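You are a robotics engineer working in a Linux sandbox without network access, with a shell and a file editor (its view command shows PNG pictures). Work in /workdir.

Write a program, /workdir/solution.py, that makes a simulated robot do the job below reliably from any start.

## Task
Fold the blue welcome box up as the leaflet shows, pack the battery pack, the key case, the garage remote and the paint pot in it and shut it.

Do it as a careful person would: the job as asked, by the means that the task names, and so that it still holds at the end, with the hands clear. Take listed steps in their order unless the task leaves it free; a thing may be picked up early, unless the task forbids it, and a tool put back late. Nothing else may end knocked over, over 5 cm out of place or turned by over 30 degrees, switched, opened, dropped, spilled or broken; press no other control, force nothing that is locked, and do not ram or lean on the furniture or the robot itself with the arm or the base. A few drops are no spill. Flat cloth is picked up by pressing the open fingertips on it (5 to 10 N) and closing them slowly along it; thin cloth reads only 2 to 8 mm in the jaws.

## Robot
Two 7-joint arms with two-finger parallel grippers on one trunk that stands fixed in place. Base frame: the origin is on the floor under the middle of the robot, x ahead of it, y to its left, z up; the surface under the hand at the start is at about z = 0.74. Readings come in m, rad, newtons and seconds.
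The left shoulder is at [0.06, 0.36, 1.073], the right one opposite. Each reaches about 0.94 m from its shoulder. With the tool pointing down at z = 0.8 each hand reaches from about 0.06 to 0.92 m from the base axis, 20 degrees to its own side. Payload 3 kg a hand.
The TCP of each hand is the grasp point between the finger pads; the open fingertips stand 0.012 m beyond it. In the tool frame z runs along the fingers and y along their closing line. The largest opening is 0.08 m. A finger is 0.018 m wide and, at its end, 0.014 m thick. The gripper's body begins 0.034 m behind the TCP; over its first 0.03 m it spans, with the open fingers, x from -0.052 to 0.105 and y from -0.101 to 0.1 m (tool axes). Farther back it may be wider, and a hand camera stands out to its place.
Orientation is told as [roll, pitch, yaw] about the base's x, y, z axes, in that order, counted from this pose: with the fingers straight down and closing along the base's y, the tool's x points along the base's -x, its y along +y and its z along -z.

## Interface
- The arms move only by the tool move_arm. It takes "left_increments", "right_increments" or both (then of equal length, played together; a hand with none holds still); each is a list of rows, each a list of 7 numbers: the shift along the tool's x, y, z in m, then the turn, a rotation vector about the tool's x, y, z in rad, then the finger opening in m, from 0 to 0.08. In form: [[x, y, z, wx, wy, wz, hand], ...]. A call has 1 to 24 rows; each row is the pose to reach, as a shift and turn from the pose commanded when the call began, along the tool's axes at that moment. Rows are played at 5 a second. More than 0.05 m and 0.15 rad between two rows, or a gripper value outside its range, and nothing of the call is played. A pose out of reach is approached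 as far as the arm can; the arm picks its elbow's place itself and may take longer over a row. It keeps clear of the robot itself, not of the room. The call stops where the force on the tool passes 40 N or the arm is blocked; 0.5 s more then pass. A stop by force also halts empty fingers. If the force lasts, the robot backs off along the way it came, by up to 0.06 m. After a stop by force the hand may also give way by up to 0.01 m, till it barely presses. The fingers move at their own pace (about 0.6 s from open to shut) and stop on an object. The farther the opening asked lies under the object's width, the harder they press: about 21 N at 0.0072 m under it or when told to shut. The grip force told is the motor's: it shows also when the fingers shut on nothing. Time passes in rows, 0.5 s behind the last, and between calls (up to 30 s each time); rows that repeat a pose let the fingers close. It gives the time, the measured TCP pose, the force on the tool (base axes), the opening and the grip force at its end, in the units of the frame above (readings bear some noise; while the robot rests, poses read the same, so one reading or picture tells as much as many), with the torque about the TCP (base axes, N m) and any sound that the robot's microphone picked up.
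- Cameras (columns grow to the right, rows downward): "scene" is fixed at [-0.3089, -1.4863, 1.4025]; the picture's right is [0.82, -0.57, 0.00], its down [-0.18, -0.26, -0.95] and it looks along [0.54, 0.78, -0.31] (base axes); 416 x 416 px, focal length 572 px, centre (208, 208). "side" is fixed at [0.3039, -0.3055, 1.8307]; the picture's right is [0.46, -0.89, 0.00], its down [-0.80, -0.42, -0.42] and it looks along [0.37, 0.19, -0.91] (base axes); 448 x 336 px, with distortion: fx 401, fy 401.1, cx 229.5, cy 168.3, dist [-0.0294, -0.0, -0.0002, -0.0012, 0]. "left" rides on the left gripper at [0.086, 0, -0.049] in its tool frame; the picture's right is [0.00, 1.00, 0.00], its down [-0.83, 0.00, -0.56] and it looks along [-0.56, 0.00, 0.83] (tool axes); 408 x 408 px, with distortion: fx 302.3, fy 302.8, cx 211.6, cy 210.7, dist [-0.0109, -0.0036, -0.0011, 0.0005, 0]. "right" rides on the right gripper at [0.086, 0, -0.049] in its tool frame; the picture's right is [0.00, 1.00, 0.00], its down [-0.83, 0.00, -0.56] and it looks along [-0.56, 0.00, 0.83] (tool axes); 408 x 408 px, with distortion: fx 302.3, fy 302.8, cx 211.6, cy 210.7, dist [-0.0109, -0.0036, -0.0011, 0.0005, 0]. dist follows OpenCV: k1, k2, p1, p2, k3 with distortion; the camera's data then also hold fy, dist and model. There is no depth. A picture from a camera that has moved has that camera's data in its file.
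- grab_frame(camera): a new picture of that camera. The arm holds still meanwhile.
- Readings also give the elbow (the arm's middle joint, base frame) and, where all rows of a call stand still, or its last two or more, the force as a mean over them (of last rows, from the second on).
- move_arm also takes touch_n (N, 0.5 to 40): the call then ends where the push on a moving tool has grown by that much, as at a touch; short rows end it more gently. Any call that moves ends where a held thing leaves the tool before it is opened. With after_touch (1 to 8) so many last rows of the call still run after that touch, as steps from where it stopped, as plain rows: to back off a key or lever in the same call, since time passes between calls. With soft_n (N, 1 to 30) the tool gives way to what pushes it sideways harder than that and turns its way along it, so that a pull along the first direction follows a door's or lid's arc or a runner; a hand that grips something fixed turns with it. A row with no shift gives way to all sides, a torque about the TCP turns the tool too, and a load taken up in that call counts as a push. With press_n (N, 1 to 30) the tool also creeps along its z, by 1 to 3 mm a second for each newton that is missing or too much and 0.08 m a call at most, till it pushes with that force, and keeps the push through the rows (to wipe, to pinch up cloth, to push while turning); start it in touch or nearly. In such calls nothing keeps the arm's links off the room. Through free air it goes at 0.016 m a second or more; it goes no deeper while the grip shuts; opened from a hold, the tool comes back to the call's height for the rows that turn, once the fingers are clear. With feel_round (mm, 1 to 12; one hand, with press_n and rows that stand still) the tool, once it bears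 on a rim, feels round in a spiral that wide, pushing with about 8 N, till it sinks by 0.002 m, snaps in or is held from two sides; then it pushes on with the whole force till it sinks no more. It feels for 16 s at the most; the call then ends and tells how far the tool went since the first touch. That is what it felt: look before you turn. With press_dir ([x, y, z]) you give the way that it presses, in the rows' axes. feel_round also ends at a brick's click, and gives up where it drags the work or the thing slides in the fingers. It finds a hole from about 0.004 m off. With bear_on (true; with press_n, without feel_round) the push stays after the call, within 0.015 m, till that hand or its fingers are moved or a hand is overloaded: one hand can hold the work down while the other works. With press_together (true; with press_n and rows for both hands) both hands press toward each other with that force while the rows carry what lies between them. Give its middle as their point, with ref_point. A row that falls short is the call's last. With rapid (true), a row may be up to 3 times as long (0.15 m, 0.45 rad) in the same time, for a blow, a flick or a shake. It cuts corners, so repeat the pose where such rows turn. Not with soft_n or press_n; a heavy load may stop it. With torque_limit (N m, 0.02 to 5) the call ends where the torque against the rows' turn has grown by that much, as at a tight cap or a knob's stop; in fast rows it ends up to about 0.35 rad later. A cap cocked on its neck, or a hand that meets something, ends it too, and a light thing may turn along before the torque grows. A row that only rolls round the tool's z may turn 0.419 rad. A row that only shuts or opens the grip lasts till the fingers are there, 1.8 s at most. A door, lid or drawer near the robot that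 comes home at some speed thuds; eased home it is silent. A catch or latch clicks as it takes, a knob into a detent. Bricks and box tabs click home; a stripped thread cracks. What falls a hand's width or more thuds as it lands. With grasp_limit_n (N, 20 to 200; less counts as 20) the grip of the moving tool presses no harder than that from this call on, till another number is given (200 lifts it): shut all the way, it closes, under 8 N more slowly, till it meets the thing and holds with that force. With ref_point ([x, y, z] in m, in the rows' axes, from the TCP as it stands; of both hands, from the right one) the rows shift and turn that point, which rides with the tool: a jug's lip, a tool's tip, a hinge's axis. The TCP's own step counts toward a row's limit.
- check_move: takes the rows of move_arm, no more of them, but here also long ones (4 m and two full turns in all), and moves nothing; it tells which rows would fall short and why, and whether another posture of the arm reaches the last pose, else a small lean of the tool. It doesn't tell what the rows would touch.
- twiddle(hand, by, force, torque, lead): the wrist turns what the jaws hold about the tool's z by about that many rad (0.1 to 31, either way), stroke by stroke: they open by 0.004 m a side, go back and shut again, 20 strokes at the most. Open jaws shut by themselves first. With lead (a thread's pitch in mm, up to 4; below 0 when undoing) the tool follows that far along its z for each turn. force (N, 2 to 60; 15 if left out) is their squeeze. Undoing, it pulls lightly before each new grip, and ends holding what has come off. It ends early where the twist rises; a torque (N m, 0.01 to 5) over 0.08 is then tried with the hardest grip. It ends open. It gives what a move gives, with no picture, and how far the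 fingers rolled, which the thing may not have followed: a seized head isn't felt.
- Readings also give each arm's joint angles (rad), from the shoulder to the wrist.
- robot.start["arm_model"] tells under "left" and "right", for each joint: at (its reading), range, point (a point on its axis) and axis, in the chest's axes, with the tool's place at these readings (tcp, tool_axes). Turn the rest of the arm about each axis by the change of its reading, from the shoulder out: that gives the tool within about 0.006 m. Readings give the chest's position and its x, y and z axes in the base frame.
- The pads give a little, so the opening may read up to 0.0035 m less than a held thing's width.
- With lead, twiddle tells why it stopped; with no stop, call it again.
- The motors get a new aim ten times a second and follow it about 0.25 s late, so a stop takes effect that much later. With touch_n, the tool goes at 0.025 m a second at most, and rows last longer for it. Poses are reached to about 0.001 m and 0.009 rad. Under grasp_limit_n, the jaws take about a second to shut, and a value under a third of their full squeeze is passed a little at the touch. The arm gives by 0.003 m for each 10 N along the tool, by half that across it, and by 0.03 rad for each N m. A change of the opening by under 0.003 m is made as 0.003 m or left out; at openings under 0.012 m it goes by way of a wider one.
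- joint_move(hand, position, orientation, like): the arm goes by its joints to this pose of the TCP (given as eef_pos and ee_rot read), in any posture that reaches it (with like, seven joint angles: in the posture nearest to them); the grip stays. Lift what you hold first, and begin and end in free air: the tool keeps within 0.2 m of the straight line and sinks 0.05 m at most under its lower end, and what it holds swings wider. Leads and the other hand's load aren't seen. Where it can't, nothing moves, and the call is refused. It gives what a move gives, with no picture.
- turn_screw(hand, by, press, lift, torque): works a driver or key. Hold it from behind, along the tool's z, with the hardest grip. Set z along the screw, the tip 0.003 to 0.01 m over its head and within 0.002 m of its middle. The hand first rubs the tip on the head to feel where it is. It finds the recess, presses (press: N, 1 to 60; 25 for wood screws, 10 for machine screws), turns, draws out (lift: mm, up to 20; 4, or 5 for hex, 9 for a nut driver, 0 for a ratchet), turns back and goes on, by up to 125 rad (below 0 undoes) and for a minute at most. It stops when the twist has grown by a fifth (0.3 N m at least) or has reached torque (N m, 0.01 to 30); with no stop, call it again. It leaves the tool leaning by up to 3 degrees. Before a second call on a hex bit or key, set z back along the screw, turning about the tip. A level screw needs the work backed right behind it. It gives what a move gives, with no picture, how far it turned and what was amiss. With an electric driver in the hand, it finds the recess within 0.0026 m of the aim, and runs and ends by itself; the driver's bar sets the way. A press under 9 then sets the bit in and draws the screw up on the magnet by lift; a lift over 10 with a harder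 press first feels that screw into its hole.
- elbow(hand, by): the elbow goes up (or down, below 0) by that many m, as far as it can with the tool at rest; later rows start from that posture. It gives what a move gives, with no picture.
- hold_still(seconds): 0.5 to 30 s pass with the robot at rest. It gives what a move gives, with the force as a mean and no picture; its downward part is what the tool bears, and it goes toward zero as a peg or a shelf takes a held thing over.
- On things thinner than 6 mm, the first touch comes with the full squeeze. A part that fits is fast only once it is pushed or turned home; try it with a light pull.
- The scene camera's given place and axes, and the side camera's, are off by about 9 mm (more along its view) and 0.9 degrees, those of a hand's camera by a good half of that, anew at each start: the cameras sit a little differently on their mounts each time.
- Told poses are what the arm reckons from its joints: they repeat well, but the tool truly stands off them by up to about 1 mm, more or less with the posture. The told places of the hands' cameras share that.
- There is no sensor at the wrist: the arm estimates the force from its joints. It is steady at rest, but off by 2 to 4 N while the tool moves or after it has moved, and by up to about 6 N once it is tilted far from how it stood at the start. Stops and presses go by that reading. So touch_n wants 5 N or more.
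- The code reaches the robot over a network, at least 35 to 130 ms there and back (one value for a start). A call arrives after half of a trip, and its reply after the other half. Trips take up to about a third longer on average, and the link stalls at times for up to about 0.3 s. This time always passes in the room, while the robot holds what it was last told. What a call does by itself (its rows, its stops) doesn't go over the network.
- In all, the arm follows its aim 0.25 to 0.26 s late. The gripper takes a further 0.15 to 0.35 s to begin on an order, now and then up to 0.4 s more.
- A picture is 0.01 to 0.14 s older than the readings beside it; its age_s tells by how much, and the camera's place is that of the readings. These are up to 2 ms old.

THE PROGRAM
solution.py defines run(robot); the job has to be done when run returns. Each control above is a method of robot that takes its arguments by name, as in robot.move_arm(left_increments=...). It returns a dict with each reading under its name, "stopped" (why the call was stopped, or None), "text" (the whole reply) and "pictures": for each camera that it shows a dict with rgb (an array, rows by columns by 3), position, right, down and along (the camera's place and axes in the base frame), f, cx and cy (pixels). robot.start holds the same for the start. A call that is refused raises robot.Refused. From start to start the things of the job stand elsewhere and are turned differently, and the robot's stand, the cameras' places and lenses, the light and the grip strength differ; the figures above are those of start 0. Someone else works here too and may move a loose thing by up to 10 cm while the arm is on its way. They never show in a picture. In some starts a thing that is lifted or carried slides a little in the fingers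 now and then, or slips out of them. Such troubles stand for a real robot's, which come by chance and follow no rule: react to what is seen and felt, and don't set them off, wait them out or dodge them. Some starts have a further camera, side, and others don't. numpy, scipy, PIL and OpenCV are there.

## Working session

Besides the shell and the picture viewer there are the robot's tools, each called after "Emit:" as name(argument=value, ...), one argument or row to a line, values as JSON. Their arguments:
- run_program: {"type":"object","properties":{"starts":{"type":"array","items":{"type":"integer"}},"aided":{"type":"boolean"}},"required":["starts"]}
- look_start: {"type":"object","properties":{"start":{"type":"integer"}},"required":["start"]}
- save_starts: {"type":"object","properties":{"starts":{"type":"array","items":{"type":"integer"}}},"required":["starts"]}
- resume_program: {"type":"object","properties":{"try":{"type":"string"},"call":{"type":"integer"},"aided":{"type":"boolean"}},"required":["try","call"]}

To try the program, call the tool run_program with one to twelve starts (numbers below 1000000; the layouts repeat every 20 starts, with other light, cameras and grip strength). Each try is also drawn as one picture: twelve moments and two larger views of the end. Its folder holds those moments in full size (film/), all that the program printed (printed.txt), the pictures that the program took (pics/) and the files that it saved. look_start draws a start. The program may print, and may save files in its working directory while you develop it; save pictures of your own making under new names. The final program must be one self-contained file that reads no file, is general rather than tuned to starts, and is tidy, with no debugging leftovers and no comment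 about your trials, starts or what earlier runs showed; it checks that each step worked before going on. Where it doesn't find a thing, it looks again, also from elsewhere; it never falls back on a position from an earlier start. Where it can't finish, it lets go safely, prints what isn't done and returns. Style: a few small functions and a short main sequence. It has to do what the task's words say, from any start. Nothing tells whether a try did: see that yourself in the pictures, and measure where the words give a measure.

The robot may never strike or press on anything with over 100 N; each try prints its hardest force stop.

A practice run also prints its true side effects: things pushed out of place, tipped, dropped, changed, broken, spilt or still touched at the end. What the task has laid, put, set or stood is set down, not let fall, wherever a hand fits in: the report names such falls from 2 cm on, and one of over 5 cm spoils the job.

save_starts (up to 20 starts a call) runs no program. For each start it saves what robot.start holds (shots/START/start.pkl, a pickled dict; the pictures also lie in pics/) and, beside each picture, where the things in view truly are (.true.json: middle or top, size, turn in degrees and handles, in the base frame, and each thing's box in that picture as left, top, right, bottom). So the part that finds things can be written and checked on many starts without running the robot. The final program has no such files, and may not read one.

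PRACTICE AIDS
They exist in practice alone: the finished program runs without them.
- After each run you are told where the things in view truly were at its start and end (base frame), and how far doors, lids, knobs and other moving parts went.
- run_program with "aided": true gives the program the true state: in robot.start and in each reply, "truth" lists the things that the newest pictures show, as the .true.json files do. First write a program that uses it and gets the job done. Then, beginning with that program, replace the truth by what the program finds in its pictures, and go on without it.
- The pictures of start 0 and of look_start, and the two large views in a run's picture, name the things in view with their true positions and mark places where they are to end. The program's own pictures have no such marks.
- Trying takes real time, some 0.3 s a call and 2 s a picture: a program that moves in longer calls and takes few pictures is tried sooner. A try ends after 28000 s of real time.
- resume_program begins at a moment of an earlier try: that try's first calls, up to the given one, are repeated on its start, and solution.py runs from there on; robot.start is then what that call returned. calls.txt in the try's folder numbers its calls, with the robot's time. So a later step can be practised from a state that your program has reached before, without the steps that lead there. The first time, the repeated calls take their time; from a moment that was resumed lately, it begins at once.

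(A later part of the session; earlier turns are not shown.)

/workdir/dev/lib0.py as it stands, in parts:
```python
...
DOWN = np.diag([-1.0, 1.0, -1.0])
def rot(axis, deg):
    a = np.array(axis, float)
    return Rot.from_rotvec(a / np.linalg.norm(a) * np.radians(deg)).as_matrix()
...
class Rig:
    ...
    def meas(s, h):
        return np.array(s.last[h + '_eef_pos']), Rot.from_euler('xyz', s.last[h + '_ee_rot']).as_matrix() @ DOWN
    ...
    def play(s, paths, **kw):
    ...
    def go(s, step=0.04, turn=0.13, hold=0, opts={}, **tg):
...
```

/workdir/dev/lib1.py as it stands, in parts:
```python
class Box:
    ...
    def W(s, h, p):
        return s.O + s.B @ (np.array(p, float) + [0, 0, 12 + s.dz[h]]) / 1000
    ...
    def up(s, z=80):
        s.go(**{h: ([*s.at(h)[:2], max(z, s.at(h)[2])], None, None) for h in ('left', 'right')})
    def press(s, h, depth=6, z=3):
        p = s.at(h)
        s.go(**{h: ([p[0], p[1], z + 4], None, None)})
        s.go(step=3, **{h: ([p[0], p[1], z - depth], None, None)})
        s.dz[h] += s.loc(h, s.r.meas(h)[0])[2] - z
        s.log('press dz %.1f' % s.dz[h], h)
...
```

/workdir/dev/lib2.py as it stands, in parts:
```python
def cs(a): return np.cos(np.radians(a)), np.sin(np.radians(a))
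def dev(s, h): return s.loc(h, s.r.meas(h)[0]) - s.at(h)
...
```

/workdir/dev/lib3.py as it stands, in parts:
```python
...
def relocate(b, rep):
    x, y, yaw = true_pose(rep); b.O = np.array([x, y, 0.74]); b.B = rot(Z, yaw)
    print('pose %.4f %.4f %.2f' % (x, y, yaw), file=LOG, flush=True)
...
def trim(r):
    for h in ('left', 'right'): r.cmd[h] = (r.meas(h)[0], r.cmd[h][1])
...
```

```bash
cd /workdir && cut -c1-220 runs/$(ls runs | tail -1)/log.txt
```

```text
pose 0.5181 -0.0579 5.62
press dz -1.1 t249 71,265,-8 d 1.3,0.3,10.6 F -5,-5,19 g79.9 iw=94 lbe=90.9 ls=88.8 lf=58.4 rbe=89.2 rs=88.8 wt=85.2 | box [0.518, -0.058, 0.742] 6 0
edge hold [0.3 0.4] 0.00 t252 -133,330,1 d -1.4,0.1,-0.1 F -2,1,0 g79.9 | box [0.519, -0.057, 0.742] 6 0
edge 6.0 hold [1.1 0.8] -0.00 t253 -130,330,1 d -3.1,0.2,-0.3 F -7,2,2 g79.7 
edge 7.4 hold [1.8 0.2] -0.00 t254 -129,330,1 d -3.7,0.3,-0.2 F -9,2,2 g79.7 | box [0.52, -0.057, 0.742] 6 0
arc 10 hold [2.2 0.4] -0.06 t255 -128,330,9 d -3.6,0.5,-1.2 F -6,0,-2 g79.7 llw=5.3 | box [0.52, -0.057, 0.743] 5 1
arc 20 hold [2.6 0.3] -0.17 t256 -126,330,15 d -0.3,0.5,0.1 F -0,-0,0 g79.9 llw=0.2 rlw=1.5 | box [0.52, -0.057, 0.742] 5 0
arc 30 hold [2.5 0.4] -0.17 t257 -123,330,21 d -1.2,0.3,0.3 F 1,0,1 g79.9 
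arc 60 hold [2.5 0.4] -0.17 t259 -109,330,33 d -0.9,0.3,-0.1 F -0,0,0 g79.9 
arc 90 hold [2.5 0.4] -0.17 t260 -92,330,37 d -0.6,0.4,0.0 F 1,1,-1 g79.9 
arc 126 hold [2.5 0.4] -0.17 t262 -71,330,31 d -14.9,-0.2,6.3 F 1,-0,-0 g79.9  left hand out of reach, approached as far as the arm can: row 3 (row 3: the arm would meet the other arm; short by 0.004 m and 0.0 rad)
arc 170 hold [2.5 0.4] -0.17 t262 -51,330,6 d -33.3,0.3,30.4 F 1,1,-0 g79.9  left hand out of reach, approached as far as the arm can: row 1 (row 1: the arm would meet the other arm; short by 0.005 m and 0.0 rad)
free hold [2.5 0.4] -0.17 t264 -81,330,64 d -3.5,0.3,-27.1 F 1,1,-0 g79.9  left hand out of reach, approached as far as the arm can: row 1 (row 1: the arm would meet the other arm; short by 0.015 m and 0.0 rad)
pose 0.5198 -0.0569 5.48
press dz 0.0 t270 -78,269,-6 d -0.4,-0.3,8.9 F -6,2,28 g79.9 
edge hold [0. 0.] 0.00 t273 133,205,1 d 1.8,-0.6,1.2 F 3,1,0 g79.9 
edge 6.0 hold [-0.  -0.1] -0.11 t273 130,205,1 d 3.6,-0.7,1.7 F 9,2,-0 g79.9 | box [0.519, -0.057, 0.742] 5 0
arc 10 hold [-0.3 -0.2] -0.34 t275 129,205,9 d 3.7,-2.1,0.7 F 10,2,-2 g79.9 llw=1.2 rlw=6.8 | box [0.518, -0.058, 0.743] 5 1
arc 20 hold [-0.2 -0.2] -0.34 t276 127,205,15 d 0.0,-0.6,0.9 F -2,-1,-0 g79.9 rlw=-0.1 | box [0.518, -0.058, 0.742] 5 0
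arc 30 hold [-0.2 -0.2] -0.34 t277 124,205,21 d -0.2,-0.5,0.1 F -2,-2,0 g79.9 
arc 60 hold [-0.1 -0.2] -0.34 t278 111,205,33 d -0.2,-0.2,0.7 F -1,-2,0 g79.9 
arc 90 hold [-0.1 -0.2] -0.34 t280 92,205,37 d -0.5,-0.1,0.7 F -1,-1,1 g79.9 
arc 126 hold [-0.1 -0.2] -0.34 t282 71,205,31 d -0.1,0.5,0.5 F -1,-2,2 g79.9 
arc 170 hold [-0.  -0.2] -0.34 t284 51,205,6 d -0.6,-0.4,0.5 F -2,-1,2 g79.9 
free hold [ 0.1 -0.2] -0.34 t287 81,205,64 d -0.2,-0.4,1.0 F -1,-2,-0 g79.9 
```

```bash
cd /workdir && cat > dev/e12.py <<'EOF'
def run(robot):
    r = Rig(robot); b = Box(r, 0.5175, -0.058, 5.67); b.dz = {'left': 0.1, 'right': -0.7}
    b.go(left=((-155, 290, 80), -90, 0), right=((-68, 183, 80), 90, 80)); trim(r)
    relocate(b, robot.grab_frame(camera='left'))
    b.press('right', 13)
    p0 = r.meas('right')[0]
    def log(t): b.log(t + ' hold %s' % (b.B.T @ (r.meas('right')[0] - p0) * 1000).round(1)[:2], 'left')
    for name, yaw, g, x0 in (('yface', -90, 0, -140.5), ('pad', -90, 80, -86.5)):
        lean = rot(Y, -4 if g else 0)
        def at(x, y, z): return (b.W('left', (x, y, z + (3.3 if g else 0))), b.B @ lean @ rot(Z, yaw) @ DOWN, g / 1000)
        r.go(hold=3, left=at(x0 - 6, 290, 20)); r.go(step=.004, left=at(x0 - 6, 290, -2)); log('table')
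        for z in (0.3, 1.3, 2.3):
            r.go(left=at(x0 - 6, 290, z)); r.go(step=.003, left=at(x0 + 3.5, 290, z)); log('%s z%.1f' % (name, z)); r.go(left=at(x0 - 6, 290, z))
        r.go(left=at(x0 - 6, 290, .6)); r.go(step=.003, left=at(x0 + 4, 290, .6)); log('in')
        r.go(step=.002, left=at(x0 + 4, 298, .6)); log('slide+')
        r.go(step=.002, left=at(x0 + 4, 286, .6)); log('slide-')
        r.go(left=at(x0 - 6, 290, .6)); r.go(left=at(x0 - 6, 290, 20))
    robot.grab_frame(camera='left')
EOF
cat dev/lib0.py dev/lib1.py dev/lib2.py dev/lib3.py dev/e12.py > solution.py
```

```text
(no output)
```

Emit:
resume_program(
  try="016_start8",
  call=174,
  aided=true,
)

```text
start 8: the program ran to its end; ended at 284 s after 39 calls; force stops 0; side effects: hb box lid is still touched; hb box left dust is still touched; picture: runs/019_start8/film.png
truly, at the start (base frame, m): blue welcome box middle [0.51, -0.053, 0.741], turned 5.0 degrees; battery pack middle [0.555, 0.378, 0.748], turned 77.0 degrees; blue welcome box inside top [0.51, -0.052, 0.743], turned 5.0 degrees; key case middle [0.606, -0.316, 0.749], turned -86.0 degrees; garage remote middle [0.548, -0.416, 0.748], turned 29.0 degrees; paint pot middle [0.714, 0.418, 0.75], turned -119.0 degrees; blue welcome box lid middle [0.489, 0.182, 0.741], turned to 0.0 degrees (shut 90.0, open 0.0); blue welcome box right lid wing middle [0.595, 0.195, 0.741], turned to 0.0 degrees (shut 90.0, open 0.0); blue welcome box lid flap middle [0.48, 0.293, 0.741], turned to 0.0 degrees (shut 90.0, open 0.0); blue welcome box left lid wing middle [0.384, 0.176, 0.741], turned to 0.0 degrees (shut 90.0, open 0.0); blue welcome box back wall middle [0.5, 0.067, 0.741], turned to -0.0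 degrees (shut 90.0, open 0.0); blue welcome box inner wall middle [0.526, -0.228, 0.741], turned to 0.0 degrees (shut 90.0, open 0.0); blue welcome box right back ear middle [0.615, 0.077, 0.741], turned to 0.0 degrees (shut 90.0, open 0.0); blue welcome box wall top middle [0.524, -0.201, 0.741], turned to -0.0 degrees (shut 90.0, open 0.0); blue welcome box front wall middle [0.521, -0.174, 0.741], turned to -0.0 degrees (shut 90.0, open 0.0); blue welcome box left front ear middle [0.406, -0.186, 0.741], turned to -0.0 degrees (shut 90.0, open 0.0)
truly, at the end (base frame, m): blue welcome box middle [0.518, -0.057, 0.742], turned 5.0 degrees; battery pack middle [0.555, 0.378, 0.748], turned 77.0 degrees; blue welcome box inside top [0.518, -0.055, 0.743], turned 5.0 degrees; key case middle [0.606, -0.316, 0.749], turned -86.0 degrees; garage remote middle [0.548, -0.416, 0.748], turned 29.0 degrees; paint pot middle [0.714, 0.418, 0.75], turned -119.0 degrees; blue welcome box left lid wing middle [0.391, 0.172, 0.741], turned to -0.1 degrees (shut 90.0, open 0.0); blue welcome box lid middle [0.497, 0.179, 0.741], turned to 0.1 degrees (shut 90.0, open 0.0); blue welcome box left back ear middle [0.445, 0.03, 0.766], turned to 90.8 degrees (shut 90.0, open 0.0); blue welcome box back wall middle [0.507, 0.064, 0.741], turned to -0.1 degrees (shut 90.0, open 0.0); blue welcome box lid flap middle [0.488, 0.28, 0.758], turned to 58.4 degrees (shut 90.0, open 0.0); blue welcome box right back ear middle [0.575, 0.042, 0.766], turned to 89.1 degrees (shut 90.0, open 0.0); blue welcome box right lid wing middle [0.602, 0.191, 0.742], turned to 0.2 degrees (shut 90.0, open 0.0); blue welcome box left side middle [0.427, -0.065, 0.766], turned to 88.8 degrees (shut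 90.0, open 0.0); blue welcome box right side middle [0.61, -0.048, 0.766], turned to 88.8 degrees (shut 90.0, open 0.0); blue welcome box inner wall middle [0.526, -0.146, 0.766], turned to 94.0 degrees (shut 90.0, open 0.0)
truly, parts that move: blue welcome box lid turns from 90 (shut) to 0 (open) degrees: 0 at the start, 0 to 0.1 on the way, 0.1 at the end; blue welcome box right lid wing turns from 90 (shut) to 0 (open) degrees: 0 at the start, 0 to 0.2 on the way, 0.2 at the end; blue welcome box lid flap turns from 90 (shut) to 0 (open) degrees: 0 at the start, 0 to 58.4 on the way, 58.4 at the end; blue welcome box left lid wing turns from 90 (shut) to 0 (open) degrees: 0 at the start, -0.1 to 0.2 on the way, -0.1 at the end; blue welcome box back wall turns from 90 (shut) to 0 (open) degrees: -0 at the start, -0.1 to -0 on the way, -0.1 at the end; blue welcome box inner wall turns from 90 (shut) to 0 (open) degrees: 0 at the start, 0 to 94 on the way, 94 at the end; blue welcome box right back ear turns from 90 (shut) to 0 (open) degrees: 0 at the start, 0 to 89.2 on the way, 89.1 at the end; blue welcome box wall top turns from 90 (shut) to 0 (open) degrees: -0 at the start, -0 to 85.2 on the way, 85.2 at the end
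```

```bash
cd /workdir && cut -c1-220 runs/$(ls runs | tail -1)/log.txt; python3 - <<'EOF'
import glob
from PIL import Image
f=sorted(glob.glob('/workdir/runs/010_start8/pics/*right.png'))[0]
im=Image.open(f); a=im.crop((0,300,130,408)).resize((650,540),Image.LANCZOS); b=im.crop((300,300,408,408)).resize((540,540),Image.LANCZOS)
S=Image.new('RGB',(1190,540)); S.paste(a,(0,0)); S.paste(b,(650,0)); S.point(lambda v:255*(v/255)**.6).save('/workdir/tmp/a.png')
EOF
```

```text
pose 0.5181 -0.0579 5.62
press dz -1.2 t245 -68,183,-10 d 0.0,0.3,12.5 F -8,-11,28 g79.7 iw=94 lbe=90.9 ls=88.8 lf=58.4 rbe=89.2 rs=88.8 wt=85.2 | box [0.518, -0.058, 0.742] 6 0
table hold [0.2 0.3] t249 -146,290,-2 d -0.4,-0.4,2.4 F 1,-1,8 g0.0 | box [0.519, -0.057, 0.742] 6 0
yface z0.3 hold [0.4 0.5] t252 -137,290,0 d -1.7,-0.2,0.7 F -4,1,1 g0.0 
yface z1.3 hold [0.5 0.7] t254 -137,290,1 d -1.6,-0.1,0.0 F -3,2,-1 g0.0 
yface z2.3 hold [0.5 0.7] t257 -137,290,2 d -1.8,-0.2,0.4 F -2,-1,1 g0.0 | box [0.519, -0.057, 0.742] 5 0
in hold [0.6 0.7] t260 -136,290,1 d -1.8,-0.1,0.3 F -3,1,-0 g0.0 
slide+ hold [1.1 1.2] t262 -136,298,1 d -1.1,-1.2,0.4 F -2,-2,0 g0.0 | box [0.518, -0.057, 0.742] 5 0
slide- hold [1.1 1.2] t263 -136,286,1 d -1.3,1.2,0.1 F -3,4,1 g0.0 
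table hold [1.1 1.3] t268 -92,290,1 d -0.0,-0.0,2.2 F 3,1,13 g78.7 
pad z0.3 hold [1.1 1.3] t270 -83,290,4 d -2.0,0.5,0.1 F -3,-1,2 g79.9 
pad z1.3 hold [1.2 1.3] t273 -83,290,5 d -2.3,-0.3,-0.1 F -4,0,-1 g79.9 
pad z2.3 hold [1.2 1.4] t276 -83,290,6 d -0.5,0.0,0.3 F 0,2,2 g79.7 
in hold [1.2 1.4] t279 -82,290,4 d -2.5,-0.2,0.1 F -5,-1,0 g79.9 
slide+ hold [1.5 1.6] t280 -83,298,4 d -2.0,-1.3,-0.4 F -4,-2,2 g79.9 
slide- hold [1.5 1.5] t282 -82,286,4 d -2.3,2.5,0.0 F -7,10,2 g79.9 
```

View /workdir/tmp/a.png

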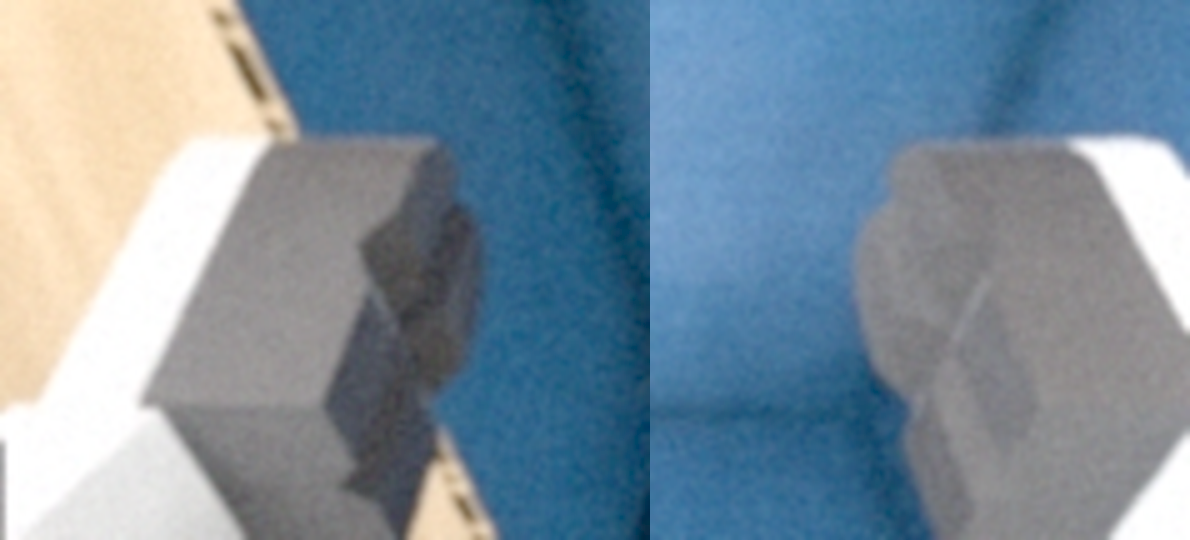

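```bash
cd /workdir
cat > dev/e13.py <<'EOF'
def wing(b, h, o, sg, y, yaw, squeeze, depth, dwell):
    r = b.r; u = np.array([sg, 0, 0.]); H = np.array([sg * 87, y, 1.5]); L = 38.5
    p0, R0 = r.meas(o)
    def pose(pad, tilt, g=80):
        T = rot(Y, -sg * tilt); c = pad + T @ (-40 * u + 12 * Z)
        return b.O + b.B @ (c + b.dz[h] * Z) / 1000, b.B @ T @ rot(Z, yaw) @ DOWN, g / 1000
    def log(t):
        p, R = r.meas(o); e = np.degrees(Rot.from_matrix(r.meas(h)[1] @ r.cmd[h][1].T).as_rotvec())[1]
        b.log(t + ' hold %s e%.1f G%.0f' % ((b.B.T @ (p - p0) * 1000).round(1)[:2], e, r.last[h + '_gripper_force']), h)
    E = H + L * u - 1.0 * Z
    r.go(**{h: pose(E + 7 * u + 8 * Z, -2.2)})
    r.play({h: [pose(E + k * u + z * Z, -2.2) for k, z in ((7, 3), (7, 0), (4, 0), (1, 0), (-1, 0), (-3, 0))]}); log('edge')
    E = E + (dev(b, h) @ u - 3 - .5) * u
    pivot = E - 94 * u; pivot[2] = 3
    def tilted(t, dep, g): return pose(pivot + rot(Y, -sg * t) @ (94 * u) - dep * Z, t, g)
    r.play({h: [tilted(-1.5 + 2.5 * k, depth * k, 80) for k in (.3, .6, 1)]}); log('press')
    g = 80 - squeeze
    r.play({h: [tilted(1, depth, g)] * 2}); log('grip')
    for seg in ((2, 3.5, 5, 6.5), (8, 9.5, 11), (12.5, 14, 16), (18, 20)):
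        r.play({h: [tilted(t, depth, g) for t in seg]}); log('tilt %g' % seg[-1])
    def C(th, fh, fv):
        c, sn = cs(th); p = H + L * (c * u + sn * Z) - fh * u - fv * Z - 1.5 * (Z * c - u * sn)
        return p - u * np.interp(th, [125, 160], [0, 4])
    r.go(step=.003, turn=.06, **{h: pose(C(55, 4, 1), 0)}); log('level')
    def on(t): return pose(C(t, np.interp(t, [90, 130, 170], [4, 1, 0]), np.interp(t, [55, 90, 130, 170], [1, 4, 4, 4])), 0)
    for seg in ((60, 66, 72, 78, 84, 90), range(96, 131, 6), range(134, 171, 6)):
        r.play({h: [on(t) for t in seg]}); log('arc %d' % seg[-1])
    r.play({h: [on(170)] * dwell})
    back = [C(t, 0, -4) for t in np.arange(160, 100, -12)]
    r.play({h: [pose(p, 0) for p in back + [back[-1] + 8 * Z, back[-1] + 20 * Z]]}); log('free')
def run(robot):
    r = Rig(robot); b = Box(r, 0.5175, -0.058, 5.67); b.dz = {'left': 0.1, 'right': -0.7}
    b.go(left=((-95, 285, 80), -90, 80), right=((0, 175, 80), 90, 80)); trim(r)
    relocate(b, robot.grab_frame(camera='left'))
    b.press('right', 12)
    wing(b, 'left', 'right', -1, 285, -90, 7, 11, 3)
    b.go(left=((95, 285, 80), -90, 80))
    relocate(b, robot.grab_frame(camera='left'))
    wing(b, 'left', 'right', 1, 285, -90, 9, 14, 3)
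    b.up()
    robot.grab_frame(camera='scene')
EOF
cat dev/lib0.py dev/lib1.py dev/lib2.py dev/lib3.py dev/e13.py > solution.py
```

```text
(no output)
```

Emit:
resume_program(
  try="016_start8",
  call=174,
  aided=true,
)

```text
start 8: the program ran to its end; ended at 299 s after 36 calls; force stops 0; side effects: none; picture: runs/020_start8/film.png
truly, at the start (base frame, m): blue welcome box middle [0.51, -0.053, 0.741], turned 5.0 degrees; battery pack middle [0.555, 0.378, 0.748], turned 77.0 degrees; blue welcome box inside top [0.51, -0.052, 0.743], turned 5.0 degrees; key case middle [0.606, -0.316, 0.749], turned -86.0 degrees; garage remote middle [0.548, -0.416, 0.748], turned 29.0 degrees; paint pot middle [0.714, 0.418, 0.75], turned -119.0 degrees; blue welcome box lid middle [0.489, 0.182, 0.741], turned to 0.0 degrees (shut 90.0, open 0.0); blue welcome box right lid wing middle [0.595, 0.195, 0.741], turned to 0.0 degrees (shut 90.0, open 0.0); blue welcome box lid flap middle [0.48, 0.293, 0.741], turned to 0.0 degrees (shut 90.0, open 0.0); blue welcome box left lid wing middle [0.384, 0.176, 0.741], turned to 0.0 degrees (shut 90.0, open 0.0); blue welcome box back wall middle [0.5, 0.067, 0.741], turned to -0.0 degrees (shut 90.0, open 0.0); blue welcome box inner wall middle [0.526, -0.228, 0.741], turned to 0.0 degrees (shut 90.0, open 0.0); blue welcome box right back ear middle [0.615, 0.077, 0.741], turned to 0.0 degrees (shut 90.0, open 0.0); blue welcome box wall top middle [0.524, -0.201, 0.741], turned to -0.0 degrees (shut 90.0, open 0.0); blue welcome box front wall middle [0.521, -0.174, 0.741], turned to -0.0 degrees (shut 90.0, open 0.0); blue welcome box left front ear middle [0.406, -0.186, 0.741], turned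 to -0.0 degrees (shut 90.0, open 0.0)
truly, at the end (base frame, m): blue welcome box middle [0.519, -0.056, 0.742], turned 6.0 degrees; battery pack middle [0.555, 0.378, 0.748], turned 77.0 degrees; blue welcome box inside top [0.519, -0.055, 0.743], turned 6.0 degrees; key case middle [0.606, -0.316, 0.749], turned -86.0 degrees; garage remote middle [0.548, -0.416, 0.748], turned 29.0 degrees; paint pot middle [0.714, 0.418, 0.75], turned -119.0 degrees; blue welcome box lid flap middle [0.484, 0.28, 0.758], turned to 58.4 degrees (shut 90.0, open 0.0); blue welcome box back wall middle [0.507, 0.064, 0.742], turned to -0.0 degrees (shut 90.0, open 0.0); blue welcome box lid middle [0.495, 0.179, 0.741], turned to 0.0 degrees (shut 90.0, open 0.0); blue welcome box right lid wing middle [0.6, 0.193, 0.742], turned to 1.5 degrees (shut 90.0, open 0.0); blue welcome box right back ear middle [0.574, 0.043, 0.766], turned to 89.1 degrees (shut 90.0, open 0.0); blue welcome box left back ear middle [0.445, 0.029, 0.766], turned to 90.8 degrees (shut 90.0, open 0.0); blue welcome box left lid wing middle [0.389, 0.171, 0.742], turned to 0.5 degrees (shut 90.0, open 0.0); blue welcome box left side middle [0.428, -0.066, 0.766], turned to 88.8 degrees (shut 90.0, open 0.0); blue welcome box right side middle [0.611, -0.047, 0.766], turned to 88.8 degrees (shut 90.0, open 0.0); blue welcome box wall top middle [0.529, -0.15, 0.79], turned to 85.1 degrees (shut 90.0, open 0.0)
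truly, parts that move: blue welcome box lid turns from 90 (shut) to 0 (open) degrees: 0 at the start, 0 to 0.2 on the way, 0 at the end; blue welcome box right lid wing turns from 90 (shut) to 0 (open) degrees: 0 at the start, 0 to 1.5 on the way, 1.5 at the end; blue welcome box lid flap turns from 90 (shut) to 0 (open) degrees: 0 at the start, 0 to 58.4 on the way, 58.4 at the end; blue welcome box left lid wing turns from 90 (shut) to 0 (open) degrees: 0 at the start, 0 to 12.5 on the way, 0.5 at the end; blue welcome box back wall turns from 90 (shut) to 0 (open) degrees: -0 at the start, -0.2 to -0 on the way, -0 at the end; blue welcome box inner wall turns from 90 (shut) to 0 (open) degrees: 0 at the start, 0 to 94.1 on the way, 94.1 at the end; blue welcome box right back ear turns from 90 (shut) to 0 (open) degrees: 0 at the start, 0 to 89.2 on the way, 89.1 at the end; blue welcome box wall top turns from 90 (shut) to 0 (open) degrees: -0 at the start, -0 to 85.2 on the way, 85.1 at the end
```

```bash
cd /workdir && cut -c1-220 runs/$(ls runs | tail -1)/log.txt
```

```text
pose 0.5181 -0.0579 5.62
press dz -1.1 t245 -1,175,-9 d 0.8,0.7,11.6 F -7,-7,25 g79.9 iw=94 lbe=90.9 ls=88.8 lf=58.4 rbe=89.2 rs=88.8 | box [0.519, -0.057, 0.741] 6 0
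edge hold [0.3 0.3] e0.4 G0 t248 -83,285,2 d -2.9,0.4,-0.1 F -7,1,3 g79.9 | box [0.519, -0.057, 0.742] 6 0
press hold [0.3 0.3] e-1.9 G0 t249 -85,285,-7 d -0.9,0.4,9.1 F -12,6,26 g79.9 llw=1.3
grip hold [0.5 0.2] e-2.1 G19 t255 -85,285,-7 d -0.7,0.4,9.0 F -10,7,25 g79.7 
tilt 6.5 hold [0.5 0.2] e-2.1 G15 t256 -83,285,-2 d -0.7,0.4,8.0 F -7,2,22 g79.0 llw=12.5
tilt 11 hold [0.5 0.3] e-2.1 G0 t258 -82,285,2 d 2.0,-0.2,6.6 F -1,2,22 g72.5 llw=0.5
tilt 16 hold [0.7 0.1] e-1.8 G0 t259 -80,285,6 d 2.0,-0.3,6.2 F -5,1,22 g71.8 
tilt 20 hold [0.7 0.1] e-1.9 G0 t260 -78,285,10 d 1.7,-0.3,6.3 F -2,4,21 g71.5 
level hold [1.2 0.3] e-0.1 G0 t262 -66,285,31 d -0.2,-0.2,-0.3 F 1,-1,1 g79.7 | box [0.519, -0.057, 0.742] 5 0
arc 90 hold [1.2 0.3] e-0.0 G0 t264 -44,285,36 d -0.2,-0.3,-0.5 F 0,1,1 g79.7 
arc 126 hold [1.2 0.3] e-0.0 G0 t266 -24,285,30 d 0.1,0.2,-1.0 F 2,1,1 g79.7 
arc 170 hold [1.2 0.3] e-0.0 G0 t268 -5,285,6 d -0.3,0.4,-0.3 F 1,-0,-0 g79.7 
free hold [1.2 0.4] e-0.0 G0 t271 -34,285,62 d 0.4,0.5,-0.6 F -0,0,0 g79.7 
pose 0.5191 -0.0569 5.45
edge hold [-0.4  0.4] e-0.4 G1 t275 83,285,2 d 3.3,1.4,0.1 F 9,2,0 g79.9 | box [0.52, -0.056, 0.742] 6 0
press hold [-0.4  0.4] e1.9 G1 t276 85,285,-10 d 1.0,1.3,12.0 F -2,6,32 g79.9 rlw=1.2
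grip hold [-0.4  0.4] e1.8 G18 t282 85,285,-10 d 2.2,0.9,12.0 F -1,4,31 g77.5 
tilt 6.5 hold [-0.4  0.4] e1.8 G0 t283 84,285,-5 d -0.2,0.7,10.9 F -3,4,27 g71.8 
tilt 11 hold [-0.3  0.4] e1.5 G0 t284 82,285,-1 d -0.5,0.4,10.0 F -2,5,26 g71.0 
tilt 16 hold [-0.3  0.4] e1.4 G0 t285 80,285,3 d -0.8,0.5,9.0 F 2,4,26 g70.1 
tilt 20 hold [-0.3  0.4] e1.1 G0 t286 78,285,7 d -1.4,1.4,9.0 F 6,3,29 g68.9 
level hold [-0.8  0.8] e-0.0 G0 t289 66,285,31 d 0.2,-0.0,-0.4 F 0,0,-0 g79.7 
arc 90 hold [-0.7  0.9] e-0.1 G0 t291 45,285,36 d 0.2,0.6,-0.5 F 1,-0,-1 g79.7 
arc 126 hold [-0.7  0.9] e-0.0 G0 t292 24,285,30 d 0.3,0.6,-0.9 F 1,1,-1 g79.7 
arc 170 hold [-0.7  0.9] e-0.0 G0 t294 5,285,6 d -0.4,0.1,-0.6 F 1,1,1 g79.7 
free hold [-0.7  0.9] e-0.0 G0 t297 34,285,62 d -0.5,0.9,-0.8 F -1,1,-0 g79.7 
```

```bash
cd /workdir && ls && wc -l dev/*.py
```

```text
dev
pics
runs
shots
solution.py
start0
tmp
   24 dev/e1.py
   15 dev/e10.py
   36 dev/e11.py
   18 dev/e12.py
   41 dev/e13.py
   36 dev/e2.py
   21 dev/e3.py
    6 dev/e4.py
   27 dev/e5.py
   12 dev/e6.py
    3 dev/e7.py
   34 dev/e8.py
   18 dev/e9.py
   32 dev/geom.py
   66 dev/lib0.py
   65 dev/lib1.py
   92 dev/lib2.py
   50 dev/lib3.py
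   38 dev/outline.py
   10 dev/sheet.py
   11 dev/summ.py
   18 dev/vis0.py
  673 total
```

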